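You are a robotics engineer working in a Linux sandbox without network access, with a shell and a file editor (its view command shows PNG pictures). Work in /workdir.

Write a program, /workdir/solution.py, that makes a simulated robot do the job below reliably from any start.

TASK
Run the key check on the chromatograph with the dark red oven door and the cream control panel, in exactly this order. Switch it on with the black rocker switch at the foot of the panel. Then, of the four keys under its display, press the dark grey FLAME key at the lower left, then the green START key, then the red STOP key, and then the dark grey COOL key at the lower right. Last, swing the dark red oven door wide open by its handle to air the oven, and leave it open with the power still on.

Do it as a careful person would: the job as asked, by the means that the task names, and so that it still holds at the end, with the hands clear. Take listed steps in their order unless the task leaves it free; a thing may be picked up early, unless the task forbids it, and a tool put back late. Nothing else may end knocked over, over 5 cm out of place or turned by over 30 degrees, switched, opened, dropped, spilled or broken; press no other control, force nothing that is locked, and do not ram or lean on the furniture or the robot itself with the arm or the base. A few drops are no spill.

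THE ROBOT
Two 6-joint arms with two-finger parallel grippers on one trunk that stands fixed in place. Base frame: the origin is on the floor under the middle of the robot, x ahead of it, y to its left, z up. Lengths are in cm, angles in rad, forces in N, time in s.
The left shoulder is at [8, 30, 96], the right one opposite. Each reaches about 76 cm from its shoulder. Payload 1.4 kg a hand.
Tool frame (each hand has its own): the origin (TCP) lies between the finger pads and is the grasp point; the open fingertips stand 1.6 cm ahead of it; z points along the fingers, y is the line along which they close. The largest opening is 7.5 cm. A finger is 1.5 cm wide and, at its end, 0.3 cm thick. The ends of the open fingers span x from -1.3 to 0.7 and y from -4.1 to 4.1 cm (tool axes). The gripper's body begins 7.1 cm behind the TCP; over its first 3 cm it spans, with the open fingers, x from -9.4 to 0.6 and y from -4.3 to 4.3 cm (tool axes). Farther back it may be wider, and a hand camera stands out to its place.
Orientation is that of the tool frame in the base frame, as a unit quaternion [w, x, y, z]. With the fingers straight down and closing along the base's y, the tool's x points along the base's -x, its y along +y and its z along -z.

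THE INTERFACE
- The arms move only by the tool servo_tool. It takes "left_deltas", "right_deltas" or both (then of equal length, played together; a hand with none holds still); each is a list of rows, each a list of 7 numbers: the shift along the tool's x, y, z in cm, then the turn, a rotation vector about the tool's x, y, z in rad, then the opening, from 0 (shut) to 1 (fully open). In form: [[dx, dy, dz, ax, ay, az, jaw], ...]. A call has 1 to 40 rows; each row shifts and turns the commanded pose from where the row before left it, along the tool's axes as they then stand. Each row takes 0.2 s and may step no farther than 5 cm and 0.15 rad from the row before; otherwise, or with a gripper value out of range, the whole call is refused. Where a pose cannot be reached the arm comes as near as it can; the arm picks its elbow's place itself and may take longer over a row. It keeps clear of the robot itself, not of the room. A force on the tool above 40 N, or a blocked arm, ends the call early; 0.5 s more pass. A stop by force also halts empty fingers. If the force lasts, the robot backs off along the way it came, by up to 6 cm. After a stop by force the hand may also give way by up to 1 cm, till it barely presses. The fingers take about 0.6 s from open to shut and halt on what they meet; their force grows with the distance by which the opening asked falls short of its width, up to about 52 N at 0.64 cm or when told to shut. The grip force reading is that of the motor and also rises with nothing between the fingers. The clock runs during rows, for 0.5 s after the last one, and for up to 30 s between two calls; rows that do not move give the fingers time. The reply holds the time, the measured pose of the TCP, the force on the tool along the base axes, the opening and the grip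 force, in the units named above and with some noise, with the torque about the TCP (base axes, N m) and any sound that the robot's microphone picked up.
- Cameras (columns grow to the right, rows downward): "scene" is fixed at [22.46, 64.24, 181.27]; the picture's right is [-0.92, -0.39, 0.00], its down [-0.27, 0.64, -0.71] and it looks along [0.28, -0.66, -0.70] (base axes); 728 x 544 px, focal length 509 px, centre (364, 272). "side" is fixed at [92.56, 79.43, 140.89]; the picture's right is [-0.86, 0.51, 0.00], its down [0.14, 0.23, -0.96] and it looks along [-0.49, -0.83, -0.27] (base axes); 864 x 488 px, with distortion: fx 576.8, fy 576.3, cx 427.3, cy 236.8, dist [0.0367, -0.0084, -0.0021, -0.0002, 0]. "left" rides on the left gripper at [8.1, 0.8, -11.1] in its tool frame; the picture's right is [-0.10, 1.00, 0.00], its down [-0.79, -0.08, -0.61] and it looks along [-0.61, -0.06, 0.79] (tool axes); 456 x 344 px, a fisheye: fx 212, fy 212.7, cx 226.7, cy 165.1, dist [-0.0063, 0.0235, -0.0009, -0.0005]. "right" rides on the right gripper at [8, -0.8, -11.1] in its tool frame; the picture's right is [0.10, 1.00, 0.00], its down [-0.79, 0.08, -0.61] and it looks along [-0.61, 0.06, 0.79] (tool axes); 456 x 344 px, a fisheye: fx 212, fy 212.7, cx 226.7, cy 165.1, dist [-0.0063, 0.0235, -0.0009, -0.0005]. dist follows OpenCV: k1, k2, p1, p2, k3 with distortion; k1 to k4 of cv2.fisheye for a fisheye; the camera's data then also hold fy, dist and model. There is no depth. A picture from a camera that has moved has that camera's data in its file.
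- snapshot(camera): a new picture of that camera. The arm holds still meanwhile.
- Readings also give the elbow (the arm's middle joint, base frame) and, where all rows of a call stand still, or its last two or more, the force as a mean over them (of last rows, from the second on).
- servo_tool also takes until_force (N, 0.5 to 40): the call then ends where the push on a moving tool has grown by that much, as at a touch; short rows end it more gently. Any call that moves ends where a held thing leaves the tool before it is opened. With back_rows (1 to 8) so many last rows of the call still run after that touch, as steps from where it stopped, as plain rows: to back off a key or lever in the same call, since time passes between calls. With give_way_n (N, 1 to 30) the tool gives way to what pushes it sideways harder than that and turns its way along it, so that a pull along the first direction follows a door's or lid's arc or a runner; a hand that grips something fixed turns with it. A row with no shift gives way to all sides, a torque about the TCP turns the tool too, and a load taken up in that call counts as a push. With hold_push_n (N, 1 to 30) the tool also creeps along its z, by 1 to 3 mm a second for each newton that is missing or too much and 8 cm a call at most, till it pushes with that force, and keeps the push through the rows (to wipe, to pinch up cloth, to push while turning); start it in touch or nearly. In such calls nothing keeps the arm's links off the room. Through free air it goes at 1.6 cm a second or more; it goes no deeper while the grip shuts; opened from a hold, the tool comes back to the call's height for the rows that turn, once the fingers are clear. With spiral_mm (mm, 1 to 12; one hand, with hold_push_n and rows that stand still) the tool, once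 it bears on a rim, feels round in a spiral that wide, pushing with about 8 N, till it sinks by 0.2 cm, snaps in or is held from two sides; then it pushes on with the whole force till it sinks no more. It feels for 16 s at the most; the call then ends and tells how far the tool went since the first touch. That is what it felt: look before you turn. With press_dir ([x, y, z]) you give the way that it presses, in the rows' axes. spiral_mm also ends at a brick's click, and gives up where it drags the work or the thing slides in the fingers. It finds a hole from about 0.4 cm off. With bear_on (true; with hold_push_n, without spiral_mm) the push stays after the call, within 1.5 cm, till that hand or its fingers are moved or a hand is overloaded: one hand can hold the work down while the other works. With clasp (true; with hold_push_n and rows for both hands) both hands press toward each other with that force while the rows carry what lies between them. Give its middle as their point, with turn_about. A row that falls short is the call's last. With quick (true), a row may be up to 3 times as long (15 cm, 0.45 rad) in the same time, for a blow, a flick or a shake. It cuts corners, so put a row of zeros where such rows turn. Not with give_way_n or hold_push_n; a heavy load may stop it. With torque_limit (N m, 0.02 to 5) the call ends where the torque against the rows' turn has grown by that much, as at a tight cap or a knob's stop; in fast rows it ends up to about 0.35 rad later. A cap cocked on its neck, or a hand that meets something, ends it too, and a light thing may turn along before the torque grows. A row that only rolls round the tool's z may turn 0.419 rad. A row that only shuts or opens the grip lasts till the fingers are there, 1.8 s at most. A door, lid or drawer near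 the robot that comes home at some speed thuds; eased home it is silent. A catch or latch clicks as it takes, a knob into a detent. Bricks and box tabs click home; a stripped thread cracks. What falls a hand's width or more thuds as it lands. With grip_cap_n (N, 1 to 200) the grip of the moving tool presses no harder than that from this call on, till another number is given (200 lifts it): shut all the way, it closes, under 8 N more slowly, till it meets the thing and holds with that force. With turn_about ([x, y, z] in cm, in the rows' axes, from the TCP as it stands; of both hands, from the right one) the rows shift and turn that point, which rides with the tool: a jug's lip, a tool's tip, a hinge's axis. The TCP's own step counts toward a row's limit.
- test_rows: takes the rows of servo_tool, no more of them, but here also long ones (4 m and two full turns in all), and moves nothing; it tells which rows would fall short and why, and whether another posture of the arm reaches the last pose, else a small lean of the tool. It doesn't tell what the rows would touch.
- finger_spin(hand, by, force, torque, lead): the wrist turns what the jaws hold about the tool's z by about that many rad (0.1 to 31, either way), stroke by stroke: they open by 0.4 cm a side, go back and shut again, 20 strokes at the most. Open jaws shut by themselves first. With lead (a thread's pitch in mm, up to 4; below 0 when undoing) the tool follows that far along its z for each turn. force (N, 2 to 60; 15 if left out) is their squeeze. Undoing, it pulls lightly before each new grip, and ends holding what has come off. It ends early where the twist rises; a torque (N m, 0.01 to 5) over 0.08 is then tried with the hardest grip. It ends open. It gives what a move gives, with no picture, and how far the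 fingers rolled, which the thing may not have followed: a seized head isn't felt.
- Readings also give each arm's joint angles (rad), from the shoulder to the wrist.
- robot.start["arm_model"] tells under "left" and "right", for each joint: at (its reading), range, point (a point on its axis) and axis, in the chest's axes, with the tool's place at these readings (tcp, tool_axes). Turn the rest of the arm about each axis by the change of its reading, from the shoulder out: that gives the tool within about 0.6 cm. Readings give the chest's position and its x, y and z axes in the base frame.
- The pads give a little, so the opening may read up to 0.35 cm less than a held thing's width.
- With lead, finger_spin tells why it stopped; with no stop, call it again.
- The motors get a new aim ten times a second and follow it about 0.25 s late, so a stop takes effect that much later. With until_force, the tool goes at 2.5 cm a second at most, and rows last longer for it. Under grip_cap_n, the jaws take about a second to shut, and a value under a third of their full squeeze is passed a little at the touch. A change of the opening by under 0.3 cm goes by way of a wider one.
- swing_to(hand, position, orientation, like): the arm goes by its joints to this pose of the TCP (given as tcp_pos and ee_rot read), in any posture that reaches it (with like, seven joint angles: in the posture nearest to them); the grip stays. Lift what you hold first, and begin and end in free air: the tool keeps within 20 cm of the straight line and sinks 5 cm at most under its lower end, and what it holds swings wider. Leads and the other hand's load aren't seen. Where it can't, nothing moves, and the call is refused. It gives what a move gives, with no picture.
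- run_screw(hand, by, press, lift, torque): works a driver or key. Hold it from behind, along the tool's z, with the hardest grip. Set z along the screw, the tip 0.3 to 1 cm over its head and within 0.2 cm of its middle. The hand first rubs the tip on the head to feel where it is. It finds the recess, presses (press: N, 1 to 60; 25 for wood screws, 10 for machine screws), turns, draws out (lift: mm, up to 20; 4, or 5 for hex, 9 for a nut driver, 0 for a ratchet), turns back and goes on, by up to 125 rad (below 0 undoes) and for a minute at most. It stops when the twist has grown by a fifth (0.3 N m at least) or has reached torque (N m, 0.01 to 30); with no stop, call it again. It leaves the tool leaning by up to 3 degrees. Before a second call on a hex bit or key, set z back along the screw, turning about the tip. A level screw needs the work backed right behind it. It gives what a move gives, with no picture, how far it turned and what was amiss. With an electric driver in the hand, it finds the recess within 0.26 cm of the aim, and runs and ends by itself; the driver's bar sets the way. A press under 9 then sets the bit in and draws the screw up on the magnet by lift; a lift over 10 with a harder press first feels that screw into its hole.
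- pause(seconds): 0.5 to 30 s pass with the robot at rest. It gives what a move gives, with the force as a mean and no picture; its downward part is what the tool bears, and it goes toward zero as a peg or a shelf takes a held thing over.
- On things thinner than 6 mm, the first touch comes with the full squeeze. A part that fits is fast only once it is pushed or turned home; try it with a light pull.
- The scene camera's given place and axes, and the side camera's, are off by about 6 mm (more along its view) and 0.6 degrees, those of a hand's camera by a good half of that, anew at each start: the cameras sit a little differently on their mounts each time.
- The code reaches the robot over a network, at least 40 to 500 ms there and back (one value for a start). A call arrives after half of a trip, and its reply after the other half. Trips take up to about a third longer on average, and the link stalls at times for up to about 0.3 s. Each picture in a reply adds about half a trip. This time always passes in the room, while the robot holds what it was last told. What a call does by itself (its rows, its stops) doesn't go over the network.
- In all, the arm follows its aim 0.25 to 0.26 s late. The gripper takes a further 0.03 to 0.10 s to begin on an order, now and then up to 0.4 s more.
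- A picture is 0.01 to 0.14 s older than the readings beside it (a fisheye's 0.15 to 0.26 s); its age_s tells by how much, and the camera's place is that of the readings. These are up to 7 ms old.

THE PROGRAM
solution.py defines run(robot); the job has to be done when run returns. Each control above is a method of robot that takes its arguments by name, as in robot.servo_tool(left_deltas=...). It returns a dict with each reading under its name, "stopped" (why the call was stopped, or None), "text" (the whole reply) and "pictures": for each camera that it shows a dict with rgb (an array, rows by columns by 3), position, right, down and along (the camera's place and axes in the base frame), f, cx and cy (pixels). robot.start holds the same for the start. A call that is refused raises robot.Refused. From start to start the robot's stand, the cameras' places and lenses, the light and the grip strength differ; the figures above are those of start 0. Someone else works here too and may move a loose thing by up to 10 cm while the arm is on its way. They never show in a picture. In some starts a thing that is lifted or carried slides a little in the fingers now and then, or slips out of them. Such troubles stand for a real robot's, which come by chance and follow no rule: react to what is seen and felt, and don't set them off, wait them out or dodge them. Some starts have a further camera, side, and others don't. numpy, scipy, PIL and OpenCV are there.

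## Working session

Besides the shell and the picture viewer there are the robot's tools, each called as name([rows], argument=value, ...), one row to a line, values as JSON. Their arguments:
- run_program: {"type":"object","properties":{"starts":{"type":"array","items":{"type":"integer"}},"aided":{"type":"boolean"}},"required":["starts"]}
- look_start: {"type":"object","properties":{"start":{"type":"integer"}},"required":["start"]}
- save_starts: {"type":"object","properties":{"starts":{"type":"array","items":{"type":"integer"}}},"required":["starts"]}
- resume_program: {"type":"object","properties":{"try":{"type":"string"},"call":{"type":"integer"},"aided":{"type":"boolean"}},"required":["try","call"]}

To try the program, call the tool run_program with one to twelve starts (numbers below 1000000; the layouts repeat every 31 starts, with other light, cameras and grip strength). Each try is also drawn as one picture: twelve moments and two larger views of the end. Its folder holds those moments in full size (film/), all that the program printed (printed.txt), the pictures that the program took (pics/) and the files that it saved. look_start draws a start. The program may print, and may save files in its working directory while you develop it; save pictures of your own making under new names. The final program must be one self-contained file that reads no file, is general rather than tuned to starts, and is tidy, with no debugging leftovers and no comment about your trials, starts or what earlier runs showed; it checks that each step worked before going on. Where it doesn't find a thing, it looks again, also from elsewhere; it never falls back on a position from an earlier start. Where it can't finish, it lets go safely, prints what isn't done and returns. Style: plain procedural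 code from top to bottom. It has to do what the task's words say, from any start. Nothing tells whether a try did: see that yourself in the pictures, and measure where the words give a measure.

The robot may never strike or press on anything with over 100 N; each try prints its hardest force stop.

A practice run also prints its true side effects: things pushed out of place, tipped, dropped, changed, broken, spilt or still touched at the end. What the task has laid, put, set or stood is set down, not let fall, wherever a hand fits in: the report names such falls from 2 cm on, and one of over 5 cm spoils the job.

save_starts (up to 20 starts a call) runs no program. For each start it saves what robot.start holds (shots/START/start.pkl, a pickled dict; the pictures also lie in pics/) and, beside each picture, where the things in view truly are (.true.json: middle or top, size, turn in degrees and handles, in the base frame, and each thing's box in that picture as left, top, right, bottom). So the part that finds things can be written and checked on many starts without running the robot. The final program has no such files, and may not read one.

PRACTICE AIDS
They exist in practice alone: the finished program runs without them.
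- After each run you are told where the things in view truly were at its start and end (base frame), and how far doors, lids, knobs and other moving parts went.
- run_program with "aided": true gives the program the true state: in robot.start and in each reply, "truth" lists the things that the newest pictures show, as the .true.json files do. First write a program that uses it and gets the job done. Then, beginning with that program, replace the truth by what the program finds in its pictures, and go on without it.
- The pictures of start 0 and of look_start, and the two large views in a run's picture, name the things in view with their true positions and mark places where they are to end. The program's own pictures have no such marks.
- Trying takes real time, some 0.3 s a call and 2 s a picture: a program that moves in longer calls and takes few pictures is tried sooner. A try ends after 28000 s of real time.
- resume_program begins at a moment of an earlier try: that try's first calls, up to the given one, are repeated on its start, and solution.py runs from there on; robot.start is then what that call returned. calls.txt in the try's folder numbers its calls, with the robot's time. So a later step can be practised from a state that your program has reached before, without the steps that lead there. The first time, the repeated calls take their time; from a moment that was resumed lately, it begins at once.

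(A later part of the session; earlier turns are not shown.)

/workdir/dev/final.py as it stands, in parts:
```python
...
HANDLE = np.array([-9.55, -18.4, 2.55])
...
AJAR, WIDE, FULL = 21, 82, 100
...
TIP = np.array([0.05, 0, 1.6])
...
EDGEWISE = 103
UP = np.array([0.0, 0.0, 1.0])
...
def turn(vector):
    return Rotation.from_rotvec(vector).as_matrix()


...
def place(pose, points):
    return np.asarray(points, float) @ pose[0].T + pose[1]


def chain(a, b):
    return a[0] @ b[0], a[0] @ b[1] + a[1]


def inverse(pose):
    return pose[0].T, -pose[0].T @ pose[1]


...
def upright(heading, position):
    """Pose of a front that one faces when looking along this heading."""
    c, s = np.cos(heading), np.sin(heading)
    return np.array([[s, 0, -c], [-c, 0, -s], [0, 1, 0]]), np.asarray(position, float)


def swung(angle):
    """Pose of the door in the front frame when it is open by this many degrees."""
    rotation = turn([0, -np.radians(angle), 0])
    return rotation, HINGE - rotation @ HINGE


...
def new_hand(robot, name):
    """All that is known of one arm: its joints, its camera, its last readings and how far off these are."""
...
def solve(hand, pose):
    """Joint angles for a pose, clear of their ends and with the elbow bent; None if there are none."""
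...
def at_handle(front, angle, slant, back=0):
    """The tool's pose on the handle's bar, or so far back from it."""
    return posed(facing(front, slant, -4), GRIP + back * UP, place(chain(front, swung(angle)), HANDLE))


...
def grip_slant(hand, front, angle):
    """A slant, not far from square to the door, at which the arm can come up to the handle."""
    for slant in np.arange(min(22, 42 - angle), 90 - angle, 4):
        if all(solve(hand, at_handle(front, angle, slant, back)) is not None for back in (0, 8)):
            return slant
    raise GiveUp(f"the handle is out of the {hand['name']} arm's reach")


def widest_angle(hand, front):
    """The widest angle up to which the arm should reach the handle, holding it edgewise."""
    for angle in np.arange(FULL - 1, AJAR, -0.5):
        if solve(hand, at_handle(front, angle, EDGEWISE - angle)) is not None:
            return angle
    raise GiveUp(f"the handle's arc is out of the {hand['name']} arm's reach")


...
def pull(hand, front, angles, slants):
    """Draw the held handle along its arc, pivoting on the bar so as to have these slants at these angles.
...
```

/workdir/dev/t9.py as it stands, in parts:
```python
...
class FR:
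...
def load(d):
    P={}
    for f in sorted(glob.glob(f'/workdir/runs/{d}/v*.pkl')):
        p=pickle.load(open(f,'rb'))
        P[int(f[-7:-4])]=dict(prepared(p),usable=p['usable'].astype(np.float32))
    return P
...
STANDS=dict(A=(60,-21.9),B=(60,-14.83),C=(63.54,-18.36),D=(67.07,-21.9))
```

```bash
cd /workdir; sed -n 330,779p dev/final.py
```

```text
    wanted = drawing - drawing.mean((0, 1))

    def unlikeness(x):
        colours, _ = flattened(soft, chain(to_camera, upright(x[0] / 30, x[1:])), mesh(*box, step))
        colours -= colours.mean((0, 1))
        return -(colours * wanted).sum() / (np.linalg.norm(colours) * np.linalg.norm(wanted) + 1)

    fits = []
    for _, x in sorted(guesses, key=lambda g: -g[0])[:4]:
        simplex = x + np.vstack([np.zeros(4), 2 * np.eye(4)])
        x = minimize(unlikeness, x, method="Nelder-Mead", options=dict(initial_simplex=simplex, xatol=0.05)).x
        fits.append(fit_edges(pic, chain(to_camera, upright(x[0] / 30, x[1:])), 0, (6, 4, 3, 2, 2)))
    best = best_of(fits)
    rotation, origin = chain(camera, best["pose"])
    if best["share"] < 0.7 or best["length"] < 600 or rotation[2, 1] < 0.98:
        return None
    return upright(heading_of(-rotation[:, 2]), origin)


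def find_door(pic, front):
    """The angle at which the door's outline best parts dark red from the rest; None if there is none."""
    colours = pic["smooth"]
    redness = (colours[..., 0] - colours[..., 1:].max(2)) / (colours.sum(2) + 40)
    red = np.clip(redness / 0.1, 0, 1)
    pose = chain(inverse(camera_pose(pic)), front)
    scores, brush = [], np.ones((9, 9), np.uint8)
    for angle in range(111):
        door = silhouette(pic, place(chain(pose, swung(angle)), DOOR_CORNERS))
        inside, outside = door - cv2.erode(door, brush), cv2.dilate(door, brush) - door
        scores.append(cv2.mean(red, inside)[0] - cv2.mean(red, outside)[0])
    return int(np.argmax(scores)) if max(scores) > 0.25 else None


# ---------------------------------------------------------------- the arms

def reading(hand, what):
    return np.array(hand["reply"][hand["name"] + "_" + what], float)


def joints(hand):
    return reading(hand, "joint angles")[hand["used"]]


def read_pose(hand):
    return Rotation.from_quat(np.roll(reading(hand, "ee_rot"), -1)).as_matrix(), reading(hand, "tcp_pos")


def tool_pose(hand):
    """Where the tool is, going by the motors and the last look with its camera."""
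    return chain(hand["correction"], read_pose(hand))


def camera_seat(hand, pic):
    """The camera's pose on the tool, corrected by where it sees the open fingers."""
    seat = chain(inverse(read_pose(hand)), camera_pose(pic))
    rim = np.vstack([np.linspace(a, b, count, endpoint=False)
                     for a, b, count in zip(FINGER, FINGER[1:], (14, 8, 6, 2, 10, 10, 10))])
    rim[:, 1] += reading(hand, "gripper_width") / 2
    rims = np.array([rim, rim * [1, -1, 1]])
    along = np.gradient(pixels(pic, place(inverse(seat), rims)), axis=1).reshape(-1, 2)
    across = 0.8 * along[:, ::-1] * [1, -1] / np.linalg.norm(along, axis=1, keepdims=True)
    for step in (0.11, 0.025):
        shifts = step * np.mgrid[-9:10, -9:10, -9:10].reshape(3, -1).T
        at = pixels(pic, place(inverse(seat), rims.reshape(-1, 3) - shifts[:, None]))
        contrast = np.linalg.norm(sample(pic["smooth"], at + across) - sample(pic["smooth"], at - across), axis=2)
        seat = seat[0], seat[1] + shifts[np.sqrt(contrast).mean(1).argmax()]
    return seat


def new_hand(robot, name):
    """All that is known of one arm: its joints, its camera, its last readings and how far off these are."""
    start = robot.start
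    model = start["arm_model"][name]
    chest = np.array(start["chest axes"], float).T, np.array(start["chest position"], float)
    used = np.linalg.norm(model["axis"], axis=1) > 0.5
    axes = np.array(model["axis"], float)[used] @ chest[0].T
    tool = Rotation.from_matrix(np.array(model["tool_axes"]).T).as_matrix(), np.array(model["tcp"])
    hand = dict(robot=robot, name=name, reply=start, opening=7.5, at_work=False, used=used,
                at=np.array(model["at"])[used], limits=np.array(model["range"])[used],
                points=place(chest, model["point"])[used], tool=chain(chest, tool),
                axes=axes / np.linalg.norm(axes, axis=1, keepdims=True),
                correction=(np.eye(3), np.zeros(3)))
    hand["camera"] = camera_seat(hand, prepared(start["pictures"][name]))
    return hand


def forward(hand, angles):
    """The tool's pose at these joint angles, with each joint's place and axis."""
    pose, points, axes = hand["correction"], [], []
    for point, axis, rotation in zip(hand["points"], hand["axes"],
                                     turn(hand["axes"] * (angles - hand["at"])[:, None])):
        points.append(place(pose, point))
        axes.append(pose[0] @ axis)
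        pose = chain(pose, (rotation, point - rotation @ point))
    return chain(pose, hand["tool"]), np.array(points), np.array(axes)


def solve(hand, pose):
    """Joint angles for a pose, clear of their ends and with the elbow bent; None if there are none."""
    low, high = (hand["limits"] + [0.08, -0.08]).T
    low[2] = 0.5
    angles = hand["at"] * [0, 1, 1, 0, 1, 0]
    for _ in range(80):
        (rotation, position), points, axes = forward(hand, angles)
        miss = np.r_[pose[1] - position, 20 * turn_vector(pose[0] @ rotation.T)]
        if np.linalg.norm(miss) < 0.05:
            return angles
        jacobian = np.vstack([np.cross(axes, position - points).T, 20 * axes.T])
        change = np.linalg.solve(jacobian.T @ jacobian + np.eye(6), jacobian.T @ miss)
        angles = np.clip(angles + change * min(1, 0.4 / abs(change).max()), low, high)
    return None


def rows_through(poses, step):
    """Rows along straight lines through poses, starting and ending gently, at most step cm each."""
    places = np.array([position for _, position in poses])
    turns = Rotation.from_matrix([rotation for rotation, _ in poses])
    lengths = np.maximum(np.linalg.norm(np.diff(places, axis=0), axis=1) / step,
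                         (turns[:-1].inv() * turns[1:]).magnitude() / 0.13)
    way = np.r_[0, np.cumsum(lengths + 1e-6)]
    speeds = np.ones(int(way[-1]) + 4)
    speeds[[0, -1]], speeds[[1, -2]] = 0.25, 0.7
    stops = np.minimum(np.r_[0, np.cumsum(speeds)] / speeds.sum(), 1) * way[-1]
    places = np.array([np.interp(stops, way, axis) for axis in places.T]).T
    turns = Slerp(way, turns)(stops)
    return np.c_[turns[:-1].inv().apply(np.diff(places, axis=0)), (turns[:-1].inv() * turns[1:]).as_rotvec()]


def play(hand, rows, **options):
    """Run rows of (shift, turn). Tells whether all of them ran."""
    rows = [[*map(float, row), hand["opening"] / 7.5] for row in rows]
    for first in range(0, len(rows), 40):
        hand["reply"] = hand["robot"].servo_tool(**{hand["name"] + "_deltas": rows[first:first + 40]}, **options)
        if hand["reply"]["stopped"] or "out of reach" in hand["reply"]["text"]:
            return False
    return True


def travel(hand, rows):
    """Run rows through free air."""
    if not play(hand, rows):
        raise GiveUp(f"the {hand['name']} arm was stopped on its way")


def move(hand, pose):
    travel(hand, rows_through([tool_pose(hand), pose], 2.5))


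def move_by_joints(hand, postures):
    """Go along straight lines in joint angles through these postures."""
    poses, last = [], joints(hand)
    for posture in postures:
        count = int(abs(posture - last).max() / 0.08) + 2
        poses += [forward(hand, angles)[0] for angles in np.linspace(last, posture, count)[1:]]
        last = posture
    travel(hand, rows_through([tool_pose(hand), *poses], 4.0))


def shift(hand, way, step, **options):
    """Shift the tool in a straight line at a steady pace."""
    count = int(np.linalg.norm(way) / step) + 1
    return play(hand, [np.r_[way @ tool_pose(hand)[0] / count, 0, 0, 0]] * count, **options)


def set_opening(hand, opening):
    hand["opening"] = opening
    play(hand, np.zeros((5, 6)))


def settle(hand):
    """Wait till the arm has stopped swaying."""
    for _ in range(5):
        before = reading(hand, "tcp_pos")
        hand["reply"] = hand["robot"].pause(seconds=0.5)
        if np.linalg.norm(reading(hand, "tcp_pos") - before) < 0.08:
            return


# ---------------------------------------------------------------- looking and aiming with a hand

def hand_picture(hand):
    """A picture from the hand's camera, taken at rest, with the gripper masked out."""
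    settle(hand)
    pic = snapshot(hand["robot"], hand["name"])
    gap = reading(hand, "gripper_width") / 2
    finger = [(0.8, -0.15, 1.8), (0.8, 0.5, 1.8), (-0.7, -0.15, 1.8), (0.8, -0.15, -6.5), (0.8, 3.1, -6.5),
              (-9, -0.15, -6), (-5, 3.1, -6)]
    solids = [[(x, side * (gap + y), z) for x, y, z in finger] for side in (-1, 1)]
    solids.append([(x, y, z) for x in (1, -10) for y in (-6, 6) for z in (-6.5, -14)])
    for solid in solids:
        pic["usable"][silhouette(pic, place(inverse(hand["camera"]), solid)) > 0] = 0
    return pic


def look(hand, front, angle, search=False):
    """Correct the hand's readings by a look at the front. Gives the picture together with its fit.

    Where the drawing does not fit, it looks again from farther back, with the hand turned a little.
    """
    for twist in (0, 0.1, -0.2, 0.1):
        if twist:
            rotation, position = tool_pose(hand)
            move(hand, (turn(UP * twist) @ rotation, position - 2 * rotation[:, 2]))
        pic = hand_picture(hand)
        camera = chain(read_pose(hand), hand["camera"])
        fit = fit_near(pic, chain(inverse(chain(hand["correction"], camera)), front), angle, search)
        if fit is not None:
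            hand["correction"] = chain(front, inverse(chain(camera, fit["pose"])))
            return dict(pic, **fit)
    raise GiveUp(f"the {hand['name']} hand's camera does not make out the instrument")


def raise_hand(hand, pose):
    """Go from the rest posture to a pose before the instrument, drawing the arm in to clear the bench."""
    posture = solve(hand, pose)
    if posture is None:
        raise GiveUp(f"the instrument is out of the {hand['name']} arm's reach")
    move_by_joints(hand, [np.r_[0.3, -0.1, 1.8, joints(hand)[3:]], posture])
    hand["at_work"] = True


def line_up(hand, front, angle, point, nose, axes, way):
    """Bring the nose to rest with way left to go to a point of the panel or of the door.

    Each attempt ends in the same run-up. So the joints' friction is the same each time, and the
    miss that the camera finds can be taken off. Gives the way that is truly left.
    """
    direction = way / np.linalg.norm(way)
    for attempt in range(12):
        mark = place(chain(front, swung(angle)), point) - way
        start = posed(axes, nose, mark - 3 * direction)
        rows = rows_through([tool_pose(hand), start], 2.0)
        if attempt:
            rows = np.vstack([rows, rows_through([start, posed(axes, nose, mark)], 0.8)])
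        travel(hand, rows)
        angle = look(hand, front, angle)["angle"]
        left = place(chain(front, swung(angle)), point) - place(tool_pose(hand), nose)
        if attempt and np.linalg.norm(np.cross(left, direction)) < 0.2 + 0.04 * attempt:
            return direction * (left @ direction)
    raise GiveUp(f"the {hand['name']} hand does not come to rest on its mark")


def locate(robot, hand):
    """The front's pose and the fixed camera that shows it.

    If none does, the hand moves about to clear their view and looks itself; the camera is then None.
    """
    fixed = [name for name in ("scene", "side") if name in robot.start["pictures"]]
    for yaw in (None, 0.6, 0.1, -0.5):
        if yaw is not None:
            move_by_joints(hand, [np.array([yaw, -0.5, 2.1, 0.4, 1.57, 0])])
        for camera in fixed if yaw is None else [*fixed, None]:
            front = find_front(snapshot(robot, camera) if camera else hand_picture(hand))
            if front is not None:
                if yaw is not None:
                    move_by_joints(hand, [hand["at"]])
                return front, camera
    raise GiveUp("the chromatograph is not in view")


# ---------------------------------------------------------------- the switch and the keys

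def press(hand, front, point, dip, depth):
    """Push a control once with the shut fingertips and come off it. Tells whether it clicked.

    The push runs across the arm, where it is soft, so that the fingertips do not skid and chatter.
    """
    direction = facing(front, -25)[:, 2]
    way = line_up(hand, front, 0, point, TIP, facing(front, 20, dip), 2 * direction)
    shift(hand, way + depth * direction, 0.2, until_force=25)
    heard = hand["reply"]["text"]
    shift(hand, (5 + depth) * front[0][:, 2], 2.4)
    return "click" in heard + hand["reply"]["text"]


def read_display(hand, front, angle=0):
    """The display's amber strokes, seen square on."""
    move(hand, posed(facing(front, 25, -10), TIP, place(front, (0, 6, 7.5))))
    pic = look(hand, front, angle)
    colours, _ = flattened(pic, pic["pose"], mesh(-5.2, 5.2, 5, 9, 0.1))
    return np.maximum(colours[..., 0] - 1.6 * colours[..., 2] - 20, 0)


def is_lit(display):
    return (display > 10).mean() > 0.04


def differs(before, after):
    return cv2.matchTemplate(before, after[3:-3, 3:-3], cv2.TM_CCOEFF_NORMED).max() < 0.6


def switch_on(hand, front):
    """Press the rocker's upper half till the display lights up. Gives the display."""
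    hand["opening"] = 0
    raise_hand(hand, posed(facing(front, 22, 10), TIP, place(front, (0, -14, 12))))
    look(hand, front, 0, search=True)
    for depth in (1.4, 1.7, 2.0):
        press(hand, front, ROCKER_ON, 15, depth)
        display = read_display(hand, front)
        if is_lit(display):
            return display
    raise GiveUp("the display stays dark")


def press_key(hand, front, name, before):
    """Press a key; again and deeper only if it neither clicked nor changed the display. Gives the display."""
    for depth in (1.4, 1.7, 2.0):
        clicked = press(hand, front, KEYS[name], -10, depth)
        display = read_display(hand, front)
        if not is_lit(display):
            raise GiveUp("the display has gone dark")
        if clicked or differs(before, display):
            return display
    raise GiveUp(f"the {name} key does not respond")


# ---------------------------------------------------------------- the door

def at_handle(front, angle, slant, back=0):
    """The tool's pose on the handle's bar, or so far back from it."""
    return posed(facing(front, slant, -4), GRIP + back * UP, place(chain(front, swung(angle)), HANDLE))


def holds_bar(hand):
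    return hand["opening"] == 0 and 0.45 < reading(hand, "gripper_width") < 1.5


def held_angle(hand, front):
    """The door's angle, going by where the hand holds its handle."""
    arm, shut = place(inverse(front), place(tool_pose(hand), GRIP)) - HINGE, HANDLE - HINGE
    return np.degrees(np.arctan2(arm[2], arm[0]) - np.arctan2(shut[2], shut[0]))


def grip_slant(hand, front, angle):
    """A slant, not far from square to the door, at which the arm can come up to the handle."""
    for slant in np.arange(min(22, 42 - angle), 90 - angle, 4):
        if all(solve(hand, at_handle(front, angle, slant, back)) is not None for back in (0, 8)):
            return slant
    raise GiveUp(f"the handle is out of the {hand['name']} arm's reach")


def widest_angle(hand, front):
    """The widest angle up to which the arm should reach the handle, holding it edgewise."""
    for angle in np.arange(FULL - 1, AJAR, -0.5):
        if solve(hand, at_handle(front, angle, EDGEWISE - angle)) is not None:
            return angle
    raise GiveUp(f"the handle's arc is out of the {hand['name']} arm's reach")


def take_handle(hand, front, angle, slant):
    """Shut the fingers on the handle's bar. Gives the door's angle as the hand's camera saw it."""
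    hand["opening"] = 2.8
    standoff = at_handle(front, angle, slant, 8)
    (move if hand["at_work"] else raise_hand)(hand, standoff)
    angle = look(hand, front, angle, search=True)["angle"]
    axes = standoff[0]
    shift(hand, line_up(hand, front, angle, HANDLE, GRIP, axes, 3 * axes[:, 2]), 0.4, until_force=20)
    set_opening(hand, 0)
    return angle


def pull(hand, front, angles, slants):
    """Draw the held handle along its arc, pivoting on the bar so as to have these slants at these angles.

    The strides shrink as the elbow straightens, since a stretched arm sways. It ends early where
    the arm is at its reach, the bar is lost or the door gets no farther. Gives the door's angle.
    """
    angle, before = held_angle(hand, front), -np.inf
    while holds_bar(hand) and angle > before + 0.2:
        room = 4.5 * (joints(hand)[2] ** 2 - 0.34) if angle > AJAR else np.inf
        stride = min(12, room, angles[-1] - angle)
        if stride < 0.7:
            break
        poses = [at_handle(front, a, np.interp(a, angles, slants)) for a in angle + np.linspace(0, stride, 7)]
        play(hand, rows_through(poses, 0.45), until_force=25)
        angle, before = held_angle(hand, front), angle
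    return angle


def let_go(hand, edgewise=False):
    """Free the handle, if it is held, and draw the hand back.

    From an edgewise hold it first veers off the door's edge and then inward, to bend the elbow.
    """
    if holds_bar(hand):
        set_opening(hand, 1.8)
    rotation, position = tool_pose(hand)
    poses = [(rotation, position)]
    for length, veer in [(3.5, 18), (14, -15)] if edgewise else [(10, 0)]:
        poses.append((rotation, poses[-1][1] - length * rotation[:, 2] @ turn(UP * np.radians(veer))))
    play(hand, rows_through(poses, 1.0))


def swing_door(hand, front, camera, angle, wide):
    """Open the door by its handle, ajar or wide, gripping anew if it falls short. Gives its angle."""
    for _ in range(4):
        slant = grip_slant(hand, front, angle)
        angle = take_handle(hand, front, angle, slant)
        if holds_bar(hand) and wide:
            widest = widest_angle(hand, front)
            angle = pull(hand, front, (angle, widest, FULL), (slant, EDGEWISE - widest, EDGEWISE - FULL))
        elif holds_bar(hand):
            angle = pull(hand, front, (angle, AJAR), (slant, slant))
        let_go(hand, edgewise=angle > WIDE)
        seen = find_door(snapshot(hand["robot"], camera), front) if camera else None
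        angle = max(angle if seen is None else seen, 0.1)
        if angle >= (WIDE if wide else AJAR - 6):
            return angle
    raise GiveUp(f"the door stands at only {angle:.0f} degrees")


def stand_aside(hand, front):
    move(hand, posed(facing(front, 35), TIP, place(front, (9, -12, 14))))


# ---------------------------------------------------------------- the job

def run(robot):
    to_do = ["switch on", *(f"press {name}" for name in KEYS), "swing the oven door wide open",
             "check that the power is still on"]
    left, right = new_hand(robot, "left"), new_hand(robot, "right")
    try:
        front, camera = locate(robot, left)

        display = switch_on(right, front)
        to_do.pop(0)

        for name in KEYS:
            display = press_key(right, front, name, display)
            to_do.pop(0)

        angle = swing_door(right, front, camera, 0, wide=False)
        right["opening"] = 0
        stand_aside(right, front)
        angle = swing_door(left, front, camera, angle, wide=True)
        to_do.pop(0)

        if not is_lit(read_display(right, front, angle)):
            raise GiveUp("the display has gone dark")
        to_do.pop(0)
        stand_aside(right, front)
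        print(f"Key check done: the power is on and the oven door stands open at about {angle:.0f} degrees.")
    except (GiveUp, robot.Refused) as trouble:
        for hand in (left, right):
            if hand["at_work"]:
                try:
                    let_go(hand)
                except robot.Refused:
                    print(f"The {hand['name']} hand could not draw back.")
        print(f"Stopped: {trouble}. Not done: {', '.join(to_do) or 'drawing the hand aside'}.")
```

```bash
cd /workdir; cat dev/dbg.py; echo ------; cat dev/fault.py; ls runs
```

```text
# ======== dev logging wrapper
import pickle
np.set_printoptions(precision=2,suppress=True,linewidth=200)
N=[0];G={};LOG=open('log.txt','w')
def log(*a): print(*a,file=LOG,flush=True)
def tr(r): return ' '.join('%s=%.3g'%(t['name'].split()[2][:4],t['now']) for t in r.get('truth',[]) if 'flame chrom' in t['name'] and abs(t['now'])>0.005)
def extra(r): return [l[:220] for l in r['text'].split('\n') if not l.startswith(('left_','right_','chest','time','right joints','left joints','stopped'))]
def dump(pic,tag,H=None,**k):
    d=dict({k:v for k,v in pic.items() if k not in('smooth','usable')},usable=pic['usable']>0,tag=tag,front=G.get('front'),**k)
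    if H: d.update(reply={k:v for k,v in H['reply'].items() if k!='pictures'},hand=H['name'],on_tool=H['camera'],correction=H['correction'])
    pickle.dump(d,open('v%03d.pkl'%N[0],'wb'));N[0]+=1
def note(tag,H,q=''):
    r=H['reply'];F=G['front']
    log('%.0f'%r['time_s'],H['name'][0],tag,place(inverse(F),place(tool_pose(H),TIP)),q,'F',(reading(H,'contact_force')@F[0]).round(0),'w %.2f el %.2f'%(reading(H,'gripper_width'),joints(H)[2]),(r['stopped'] or '')[:60],tr(r),*extra(r))
def wrap(name):
    def deco(f):
        g=globals()[name];globals()[name]=lambda *a,**k:f(g,*a,**k)
    return deco
S=dict(looks=0,fail=0,share=1,clicks=[],ups=[],doors=[],stops=0,disp=[])
@wrap('locate')
def _(g,*a):
    r=g(*a);G['front']=r[0];log('front',r[0][1],r[1]);return r
@wrap('fit_near')
def _(g,pic,guess,angle,search):
    r=g(pic,guess,angle,search)
    if r is None: S['fail']+=1;log('FIT FAILED');dump(pic,'failed',guess=guess,pose=guess,angle=angle)
    G['guess']=guess;return r
@wrap('look')
def _(g,H,*a,**k):
    c=tool_pose(H);p=g(H,*a,**k);S['looks']+=1;S['share']=min(S['share'],p['share'])
    tag='display' if G.get('disp') else 'look';dump(p,tag,H,guess=G['guess']);note(tag,H,'v%d fit %.2f %d a=%.1f'%(N[0]-1,p['share'],p['length'],p['angle']));return p
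@wrap('read_display')
def _(g,*a):
    G['disp']=1;r=g(*a);G['disp']=0
    c=cv2.matchTemplate(G['last'],r[3:-3,3:-3],cv2.TM_CCOEFF_NORMED).max() if 'last' in G else 0
    G['last']=r;log('lit %.2f like %.2f'%((r>10).mean(),c));S['disp'].append('%.2f'%c);return r
@wrap('line_up')
def _(g,H,*a):
    n=S['looks'];r=g(H,*a);S['ups'].append(S['looks']-n);return r
@wrap('play')
def _(g,H,rows,**k):
    r=g(H,rows,**k);c=H['reply']['text'].count('click');S['stops']+=not r
    if c: S['clicks'].append(c)
    if k or not r or c or not np.any(rows): note('play%s'%('' if r else ' STOP'),H,'ang %.1f'%held_angle(H,G['front']) if holds_bar(H) else '')
    return r
@wrap('find_door')
def _(g,pic,front):
    r=g(pic,front);dump(pic,'door',angle=r);log('door seen',r);S['doors'].append(r);return r
@wrap('widest_angle')
def _(g,*a):
    r=g(*a);log('widest',r);S['doors'].append('w%.1f'%r);return r
@wrap('let_go')
def _(g,H,*a,**k):
    g(H,*a,**k);note('back',H)
@wrap('run')
def _(g,robot):
    g(robot);S['share']=round(float(S['share']),2);print(S)
------

# ======== dev fault injection (by start position and light; never in the final program)
FAULT=dict(slip=[SLIPS],blind=BLIND)
@wrap('play')
def _(g,H,rows,**k):
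    r=g(H,rows,**k)
    if k.get('until_force') and holds_bar(H) and FAULT['slip'] and held_angle(H,G['front'])>FAULT['slip'][0]:
        FAULT['slip'].pop(0);log('INJECT slip')
        set_opening(H,2.0);g(H,[[0,0,-0.6,0,0,0]]*4);set_opening(H,0)
    return r
@wrap('find_front')
def _(g,pic):
    if FAULT['blind'] and pic.get('model')!='fisheye': return None
    r=g(pic);dump(pic,'find');log('find_front',None if r is None else r[1]);return r
003_start0
004_start0
005_start4
005_start8
006_start0
007_start8
008_start8
009_start8
010_start8
011_start8
012_start8
013_start0
013_start1
013_start2
013_start8
014_start0
014_start2
014_start8
015_start0
015_start1
015_start2
015_start8
016_start18
016_start2
016_start22
016_start23
016_start3
016_start5
017_start11
017_start24
017_start3
017_start7
018_start24
018_start3
018_start7
019_start3
019_start7
020_start3
021_start10
021_start14
021_start2
021_start3
021_start30
021_start6
021_start7
021_start8
022_start10
022_start14
022_start3
022_start30
022_start7
022_start8
```

```bash
cd /workdir; for s in 7 10; do echo == $s; grep -n -E "STOP|back|door seen|widest" runs/022_start$s/log.txt | cut -c1-420; done; tail -30 runs/022_start7/log.txt | cut -c1-200; ls runs/022_start7
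```

```text
== 7
40:144 r play STOP [-12.71 -18.23  14.88]  F [ 1. -0. -0.] w 1.78 el 1.01  powe=20 oven=20 right hand out of reach, approached as far as the arm can: row 1 (row 1: the arm can't take that pose from this posture; short by 0.0 cm and 0.07 rad)
41:147 r play STOP [-10.91 -18.35  23.92]  F [ 2.  2. -5.] w 1.78 el 0.47  powe=20 oven=21.6 right hand out of reach, approached as far as the arm can: row 12 (row 12: joint 5 at its end (1 is at the shoulder); short by 0.4 cm and 0.0 rad)
42:147 r back [-10.91 -18.35  23.92]  F [ 2.  2. -5.] w 1.78 el 0.47  powe=20 oven=21.6 right hand out of reach, approached as far as the arm can: row 12 (row 12: joint 5 at its end (1 is at the shoulder); short by 0.4 cm and 0.0 rad)
43:door seen 20
50:widest 96.5
60:210 l play STOP [-52.69 -20.48  49.31]  F [-13.  -5.   6.] w 1.78 el 0.93  powe=20 oven=95.3 left hand out of reach, approached as far as the arm can: row 16 (row 16: joint 4 at its end (1 is at the shoulder); short by 1.1 cm and 0.017 rad)
61:210 l back [-52.69 -20.48  49.31]  F [-13.  -5.   6.] w 1.78 el 0.93  powe=20 oven=95.3 left hand out of reach, approached as far as the arm can: row 16 (row 16: joint 4 at its end (1 is at the shoulder); short by 1.1 cm and 0.017 rad)
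62:door seen 94
== 10
42:152 r back [-10.1  -19.08  24.79]  F [ 0.  1. -2.] w 1.79 el 1.28  powe=20 oven=20.1
43:door seen 18
50:widest 95.0
59:212 l play STOP [-53.57 -18.09  37.55]  F [-5.  0. -1.] w 1.79 el 0.63  powe=20 oven=94.4 left hand out of reach, approached as far as the arm can: row 1 (row 1: the arm can't take that pose from this posture; short by 0.0 cm and 0.087 rad)
60:216 l play STOP [-50.48 -20.7   50.83]  F [-12.  -4.   5.] w 1.79 el 1.01  powe=20 oven=95.2 left hand out of reach, approached as far as the arm can: row 18 (row 18: joint 4 at its end (1 is at the shoulder); short by 0.7 cm and 0.0 rad)
61:216 l back [-50.48 -20.7   50.83]  F [-12.  -4.   5.] w 1.79 el 1.01  powe=20 oven=95.2 left hand out of reach, approached as far as the arm can: row 18 (row 18: joint 4 at its end (1 is at the shoulder); short by 0.7 cm and 0.0 rad)
62:door seen 94
128 r look [ -8.6  -18.49   4.41] v23 fit 0.97 1415 a=0.0 F [ 6. -0.  1.] w 2.80 el 1.46  powe=20
130 r play [ -9.68 -18.22   1.34]  F [6. 1. 2.] w 2.80 el 1.37  powe=20
132 r play [-10.07 -18.19   1.5 ] ang -0.2 F [5. 0. 1.] w 0.88 el 1.36  powe=20
137 r play [-10.91 -18.2    8.46] ang 10.3 F [ 6. -0. -2.] w 0.88 el 1.28  powe=20 oven=9.8
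141 r play [-12.75 -18.21  15.09] ang 20.5 F [10.  1. -2.] w 0.88 el 1.01  powe=20 oven=20
144 r play STOP [-12.71 -18.23  14.88]  F [ 1. -0. -0.] w 1.78 el 1.01  powe=20 oven=20 right hand out of reach, approached as far as the arm can: row 1 (row 1: the arm can't take that pose from this 
147 r play STOP [-10.91 -18.35  23.92]  F [ 2.  2. -5.] w 1.78 el 0.47  powe=20 oven=21.6 right hand out of reach, approached as far as the arm can: row 12 (row 12: joint 5 at its end (1 is at the sho
147 r back [-10.91 -18.35  23.92]  F [ 2.  2. -5.] w 1.78 el 0.47  powe=20 oven=21.6 right hand out of reach, approached as far as the arm can: row 12 (row 12: joint 5 at its end (1 is at the shoulder
door seen 20
155 l look [-12.6  -21.17  21.45] v25 fit 0.89 1101 a=22.3 F [-2.  2. -0.] w 2.82 el 2.40  powe=20 oven=21.6
159 l look [-11.73 -19.31  21.31] v26 fit 0.92 1403 a=22.0 F [-1.  0. -0.] w 2.82 el 2.44  powe=20 oven=21.6
163 l look [-12.27 -17.94  18.73] v27 fit 0.91 1481 a=22.0 F [1. 0. 4.] w 2.82 el 2.32  powe=20 oven=21.6
167 l look [-12.53 -18.72  18.5 ] v28 fit 0.91 1430 a=22.1 F [ 1. -0.  3.] w 2.82 el 2.30  powe=20 oven=21.6
170 l play [-13.5  -18.47  15.86]  F [2. 0. 4.] w 2.82 el 2.18  powe=20 oven=21.6
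172 l play [-13.58 -18.64  15.8 ] ang 21.9 F [2. 1. 4.] w 0.88 el 2.17  powe=20 oven=21.6
widest 96.5
176 l play [-17.14 -17.81  21.7 ] ang 32.3 F [-1.  0. -3.] w 0.88 el 2.36  powe=20 oven=31.8
181 l play [-22.33 -17.29  27.57] ang 44.1 F [2. 2. 0.] w 0.88 el 2.42  powe=20 oven=43.5
186 l play [-28.71 -16.92  32.41] ang 56.0 F [5. 3. 2.] w 0.88 el 2.33  powe=20 oven=55.5
191 l play [-36.27 -16.65  35.78] ang 68.3 F [5. 1. 1.] w 0.88 el 2.06  powe=20 oven=68.2
196 l play [-44.47 -16.41  37.36] ang 80.7 F [7. 3. 1.] w 0.88 el 1.63  powe=20 oven=80.9
200 l play [-51.41 -16.29  37.27] ang 91.1 F [8. 3. 1.] w 0.88 el 1.08  powe=20 oven=91.2
203 l play [-53.75 -16.32  36.89] ang 94.6 F [15.  4.  2.] w 0.88 el 0.78  powe=20 oven=94.5
204 l play [-54.52 -16.27  36.72] ang 95.8 F [1. 2. 0.] w 0.88 el 0.62  powe=20 oven=95.1
206 l play [-54.83 -17.21  36.95]  F [1. 2. 0.] w 1.78 el 0.62  powe=20 oven=94.8
210 l play STOP [-52.69 -20.48  49.31]  F [-13.  -5.   6.] w 1.78 el 0.93  powe=20 oven=95.3 left hand out of reach, approached as far as the arm can: row 16 (row 16: joint 4 at its end (1 is at the s
210 l back [-52.69 -20.48  49.31]  F [-13.  -5.   6.] w 1.78 el 0.93  powe=20 oven=95.3 left hand out of reach, approached as far as the arm can: row 16 (row 16: joint 4 at its end (1 is at the should
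door seen 94
215 r display [0.01 5.89 8.12] v30 fit 0.88 979 a=87.3 F [ 4. -2.  1.] w 0.00 el 1.41  powe=20 oven=95.3
lit 0.45 like 0.52
calls.txt
film
film.png
log.txt
pics
printed.txt
solution.py
v000.pkl
v001.pkl
v002.pkl
v003.pkl
v004.pkl
v005.pkl
v006.pkl
v007.pkl
v008.pkl
v009.pkl
v010.pkl
v011.pkl
v012.pkl
v013.pkl
v014.pkl
v015.pkl
v016.pkl
v017.pkl
v018.pkl
v019.pkl
v020.pkl
v021.pkl
v022.pkl
v023.pkl
v024.pkl
v025.pkl
v026.pkl
v027.pkl
v028.pkl
v029.pkl
v030.pkl
```

```bash
cd /workdir; sed -n 1,200p runs/022_start7/calls.txt | cut -c1-200 | sed -n 85,125p; python3 -c "
import pickle,numpy as np
np.set_printoptions(precision=2,suppress=True,linewidth=200)
for n in (20,21,22,23,25):
    d=pickle.load(open('runs/022_start7/v%03d.pkl'%n,'rb'))
    r=d['reply'];print(n,d['tag'],d['hand'],r['right_joint angles'],r['right_tcp_pos'],d['front'][1],np.degrees(np.arctan2(-d['front'][0][1,2],-d['front'][0][0,2])))
s=pickle.load(open('shots/7/start.pkl','rb')) if __import__('os').path.exists('shots/7/start.pkl') else None
if s: print(s['arm_model']['right']['range'])
"
```

```text
85 128.1 s snapshot
86 130.4 s servo_tool
87 132.2 s servo_tool
88 137.0 s servo_tool
89 141.4 s servo_tool
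90 143.6 s servo_tool
91 146.6 s servo_tool
92 146.7 s snapshot
93 150.1 s servo_tool
94 154.1 s servo_tool
95 155.2 s pause
96 155.3 s snapshot
97 157.9 s servo_tool
98 159.0 s pause
99 159.1 s snapshot
100 162.0 s servo_tool
101 163.1 s pause
102 163.2 s snapshot
103 166.3 s servo_tool
104 167.3 s pause
105 167.4 s snapshot
106 169.7 s servo_tool
107 171.5 s servo_tool
108 176.4 s servo_tool
109 181.2 s servo_tool
110 186.1 s servo_tool
111 191.1 s servo_tool
112 195.9 s servo_tool
113 200.3 s servo_tool
114 202.8 s servo_tool
115 204.4 s servo_tool
116 206.4 s servo_tool
117 210.2 s servo_tool
118 210.3 s snapshot
119 213.6 s servo_tool
120 214.6 s pause
121 214.7 s snapshot
122 217.8 s servo_tool
20 display right [0.726, 0.257, 0.0, 1.381, -0.429, 2.667, -0.318] [52.06, -9.72, 126.98] [ 60.33 -14.26 120.59] -44.913962713285976
21 look right [0.777, 0.702, 0.0, 1.602, -0.885, 2.751, -0.141] [56.1, -2.63, 101.91] [ 60.33 -14.26 120.59] -44.913962713285976
22 look right [0.756, 0.737, 0.0, 1.553, -0.888, 2.745, -0.147] [57.36, -3.0, 101.9] [ 60.33 -14.26 120.59] -44.913962713285976
23 look right [0.691, 0.78, 0.0, 1.464, -0.833, 2.691, -0.147] [60.44, -4.76, 102.15] [ 60.33 -14.26 120.59] -44.913962713285976
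25 look left [0.906, -0.093, 0.0, 2.285, -0.609, 2.684, 0.0] [40.99, -9.53, 108.34] [ 60.33 -14.26 120.59] -44.913962713285976
[[-2.58309, 3.01942], [-1.53589, 2.05949], [0.0, 0.0], [0.03491, 3.05433], [-1.53589, 1.53589], [0.03491, 3.10669], [-2.05949, 2.05949]]
```

View /workdir/runs/022_start7/film.png

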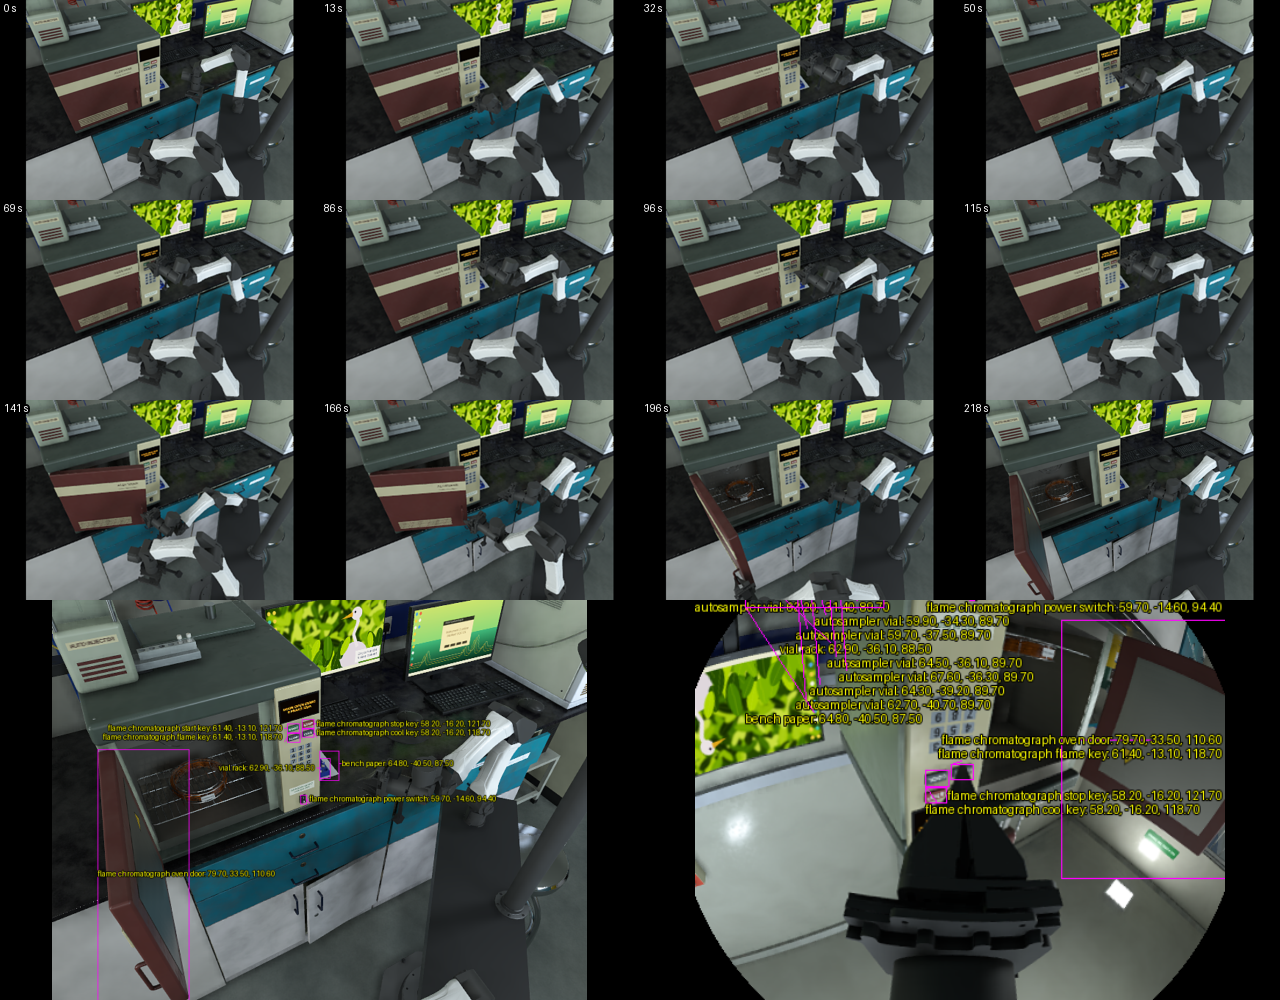

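```bash
cd /workdir; cat dev/t9.py | head -60; echo -----; cat dev/t23.py; ls shots | head -40
```

```text
import pickle,glob,sys
exec(open('/workdir/dev/final.py').read())
np.set_printoptions(precision=2,suppress=True,linewidth=170)
class FR:
    def __init__(s,n): s.start=pickle.load(open(f'/workdir/shots/{n}/start.pkl','rb'))
def load(d):
    P={}
    for f in sorted(glob.glob(f'/workdir/runs/{d}/v*.pkl')):
        p=pickle.load(open(f,'rb'))
        P[int(f[-7:-4])]=dict(prepared(p),usable=p['usable'].astype(np.float32))
    return P
def drawfit(p,pose=None,angle=None,k=2):
    pose=pose or p['pose'];angle=p.get('angle',0) if angle is None else angle
    im=cv2.resize(p['rgb'][...,::-1],None,fx=k,fy=k,interpolation=cv2.INTER_CUBIC)
    for patches,F in((PANEL,pose),(DOOR,chain(pose,swung(angle)))):
        e=outline(patches);pts,at,ac,ln,seen=find_edges(p,e,F,3)
        pr=pixels(p,place(F,pts));r=((pr-at)*ac).sum(1)
        for q in (pixels(p,place(F,e[0]))+.5)*k:
            if abs(q).max()<4000: cv2.circle(im,(int(q[0]),int(q[1])),1,(255,0,0),-1)
        for q,d in zip((pr+.5)*k,r): cv2.circle(im,(int(q[0]),int(q[1])),2,(0,255,0) if abs(d)<1 else (0,0,255),-1)
    for q in (pixels(p,place(F,HANDLE+np.outer(np.arange(-4,5),[0,1,0])))+.5)*k: cv2.circle(im,(int(q[0]),int(q[1])),1,(0,255,255),-1)
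    return im[::-1,::-1] if p.get('model')=='fisheye' else im
def sheet(ims,n=2):
    while len(ims)%n: ims.append(ims[0]*0)
    cv2.imwrite('/tmp/a.png',np.vstack([np.hstack(ims[k:k+n]) for k in range(0,len(ims),n)]))
STANDS=dict(A=(60,-21.9),B=(60,-14.83),C=(63.54,-18.36),D=(67.07,-21.9))
-----
from t9 import *
rng=np.random.default_rng(0)
H0=new_hand(FR(3),'left')
for k in 'AB':
  F=upright(np.radians(-45),(*STANDS[k],120.2))
  for back in (11,8,6):
    out=[]
    for ang in (22,35,50,60,70,80):
        bad=0
        for i in range(20):
            v=rng.normal(size=3)*[1,1,.5];v*=np.radians(6)/np.linalg.norm(v)
            ok=False
            for slant in np.arange(min(22,42-ang),90-ang,4):
                if all(solve(H0,(turn(v)@P[0],P[1])) is not None for P in (at_handle(F,ang,slant,back),at_handle(F,ang,slant))): ok=True;break
            bad+=not ok
        out.append(bad)
    print(k,back,out)
0
1
10
11
12
13
14
15
16
17
18
19
2
20
21
22
23
24
25
26
27
28
29
3
30
4
5
6
7
8
9
```

```bash
cd /workdir/dev; cat > t24.py <<'E'
from t9 import *
R=new_hand(FR(3),'right');L=new_hand(FR(3),'left')
for k in 'ABCD':
    F=upright(np.radians(-45),(*STANDS[k],120.2))
    s0=grip_slant(R,F,0)
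    for ds in (0,10,21):
        print(k,s0,ds,[ (None if (q:=solve(R,at_handle(F,21,s0+ds,b))) is None else q.round(2)[[0,2,3,4,5]]) for b in (0,7,10)])
print()
for k in 'ABCD':
    F=upright(np.radians(-45),(*STANDS[k],120.2))
    w=widest_angle(L,F)
    rot,pos=at_handle(F,w-1,EDGEWISE-w+1)
    p1=pos-3.5*rot[:,2]@turn(UP*np.radians(18))
    print(k,w,solve(L,(rot,pos)),solve(L,(rot,p1)))
    for ln in (4,6,8,10,12,14):
        p2=p1-ln*rot[:,2]@turn(UP*np.radians(-15))
        tip=place(inverse(chain(F,swung(w-1))),place((rot,p2),TIP))
        print('   ',ln,solve(L,(rot,p2)),tip,'d handle %.1f'%np.linalg.norm((tip-HANDLE)[[0,2]]))
E
python3 t24.py
```

```text
A 22 0 [array([ 0.78,  1.49, -0.88,  2.75, -0.17]), array([ 0.92,  1.63, -1.06,  2.88, -0.26]), array([ 0.98,  1.67, -1.18,  2.94, -0.35])]
A 22 10 [array([ 0.75,  1.66, -0.89,  2.55, -0.1 ]), array([ 0.88,  1.86, -1.02,  2.68, -0.14]), array([ 0.95,  1.92, -1.08,  2.74, -0.16])]
A 22 21 [array([ 0.71,  1.8 , -0.91,  2.31, -0.06]), array([ 0.82,  2.05, -1.04,  2.43, -0.08]), array([ 0.88,  2.14, -1.09,  2.48, -0.09])]
B 22 0 [array([ 0.87,  1.09, -0.76,  2.84, -0.22]), array([ 1.  ,  1.23, -1.  ,  2.95, -0.38]), array([ 1.05,  1.23, -1.18,  3.  , -0.52])]
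B 22 10 [array([ 0.85,  1.33, -0.76,  2.64, -0.13]), array([ 0.97,  1.53, -0.92,  2.77, -0.18]), array([ 1.03,  1.6 , -1.  ,  2.82, -0.21])]
B 22 21 [array([ 0.81,  1.51, -0.8 ,  2.42, -0.08]), array([ 0.93,  1.77, -0.95,  2.53, -0.1 ]), array([ 0.98,  1.86, -1.  ,  2.59, -0.11])]
C 22 0 [array([ 0.78,  1.12, -0.71,  2.75, -0.17]), array([ 0.9 ,  1.3 , -0.9 ,  2.87, -0.25]), array([ 0.96,  1.35, -1.  ,  2.92, -0.32])]
C 22 10 [array([ 0.76,  1.33, -0.74,  2.55, -0.1 ]), array([ 0.87,  1.57, -0.9 ,  2.67, -0.14]), array([ 0.93,  1.65, -0.96,  2.72, -0.16])]
C 22 21 [array([ 0.71,  1.51, -0.79,  2.32, -0.07]), array([ 0.82,  1.8 , -0.94,  2.42, -0.08]), array([ 0.87,  1.9 , -0.99,  2.47, -0.09])]
D 22 0 [array([ 0.69,  1.09, -0.66,  2.66, -0.13]), array([ 0.81,  1.33, -0.84,  2.78, -0.18]), array([ 0.86,  1.41, -0.91,  2.83, -0.22])]
D 22 10 [array([ 0.66,  1.3 , -0.71,  2.46, -0.09]), array([ 0.77,  1.59, -0.87,  2.57, -0.11]), array([ 0.83,  1.68, -0.93,  2.62, -0.12])]
D 22 21 [array([ 0.62,  1.47, -0.76,  2.22, -0.05]), array([ 0.71,  1.79, -0.92,  2.31, -0.06]), array([ 0.76,  1.91, -0.98,  2.36, -0.07])]

A 98.5 [-0.44  1.18  0.72 -0.49  0.45  0.15] [-0.5   1.16  0.78 -0.55  0.39  0.17]
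    4 [-0.55  1.03  1.05 -0.72  0.34  0.2 ] [ -3.52 -18.9    1.21] d handle 6.2
    6 [-0.58  0.98  1.15 -0.8   0.31  0.22] [ -1.76 -19.04   0.27] d handle 8.1
    8 [-0.61  0.95  1.24 -0.87  0.28  0.25] [ -0.   -19.18  -0.67] d handle 10.1
    10 [-0.65  0.91  1.31 -0.95  0.25  0.28] [  1.76 -19.32  -1.6 ] d handle 12.0
    12 [-0.68  0.89  1.38 -1.03  0.21  0.33] [  3.52 -19.46  -2.54] d handle 14.0
    14 [-0.71  0.88  1.43 -1.13  0.18  0.39] [  5.28 -19.6   -3.48] d handle 16.0
B 95.0 [-0.53  1.18  0.72 -0.5   0.42  0.16] [-0.59  1.17  0.76 -0.56  0.36  0.19]
    4 [-0.65  1.05  1.03 -0.74  0.3   0.23] [ -3.52 -18.9    1.21] d handle 6.2
    6 [-0.68  1.    1.12 -0.82  0.27  0.25] [ -1.76 -19.04   0.27] d handle 8.1
    8 [-0.71  0.97  1.21 -0.9   0.24  0.29] [ -0.   -19.18  -0.67] d handle 10.1
    10 [-0.74  0.94  1.28 -0.99  0.21  0.33] [  1.76 -19.32  -1.6 ] d handle 12.0
    12 [-0.78  0.92  1.34 -1.09  0.18  0.39] [  3.52 -19.46  -2.54] d handle 14.0
    14 [-0.81  0.91  1.38 -1.21  0.15  0.48] [  5.28 -19.6   -3.48] d handle 16.0
C 93.5 [-0.44  1.18  0.71 -0.46  0.53  0.12] [-0.5   1.14  0.81 -0.53  0.47  0.14]
    4 [-0.55  1.    1.1  -0.7   0.42  0.16] [ -3.52 -18.9    1.21] d handle 6.2
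    6 [-0.58  0.95  1.2  -0.77  0.39  0.17] [ -1.76 -19.04   0.27] d handle 8.1
    8 [-0.61  0.9   1.3  -0.83  0.36  0.19] [ -0.   -19.18  -0.67] d handle 10.1
    10 [-0.64  0.86  1.38 -0.89  0.33  0.2 ] [  1.76 -19.32  -1.6 ] d handle 12.0
    12 [-0.68  0.83  1.46 -0.96  0.3   0.23] [  3.52 -19.46  -2.54] d handle 14.0
    14 [-0.71  0.81  1.52 -1.03  0.27  0.26] [  5.28 -19.6   -3.48] d handle 16.0
D 91.5 [-0.35  1.19  0.69 -0.42  0.66  0.09] [-0.41  1.11  0.85 -0.52  0.6   0.1 ]
    4 [-0.46  0.96  1.16 -0.68  0.55  0.11] [ -3.52 -18.9    1.21] d handle 6.2
    6 [-0.48  0.9   1.28 -0.75  0.53  0.12] [ -1.76 -19.04   0.27] d handle 8.1
    8 [-0.51  0.85  1.38 -0.81  0.5   0.13] [ -0.   -19.18  -0.67] d handle 10.1
    10 [-0.54  0.81  1.47 -0.86  0.47  0.14] [  1.76 -19.32  -1.6 ] d handle 12.0
    12 [-0.57  0.76  1.56 -0.92  0.44  0.15] [  3.52 -19.46  -2.54] d handle 14.0
    14 [-0.6   0.73  1.64 -0.97  0.41  0.16] [  5.28 -19.6   -3.48] d handle 16.0
```

```bash
cd /workdir; cp dev/final.py dev/final_022.py; python3 - <<'E'
p='dev/final.py';s=open(p).read()
s=s.replace("[(3.5, 18), (14, -15)] if edgewise else [(10, 0)]","[(3.5, 18), (10, -15)] if edgewise else [(7, 0)]")
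s=s.replace("pull(hand, front, (angle, AJAR), (slant, slant))","pull(hand, front, (angle, AJAR), (slant, slant + (AJAR - angle) / 2))")
open(p,'w').write(s)
E
diff dev/final.py dev/final_022.py; cat dev/final.py dev/dbg.py > solution.py
```

```text
718c718
<     for length, veer in [(3.5, 18), (10, -15)] if edgewise else [(7, 0)]:
---
>     for length, veer in [(3.5, 18), (14, -15)] if edgewise else [(10, 0)]:
732c732
<             angle = pull(hand, front, (angle, AJAR), (slant, slant + (AJAR - angle) / 2))
---
>             angle = pull(hand, front, (angle, AJAR), (slant, slant))
```

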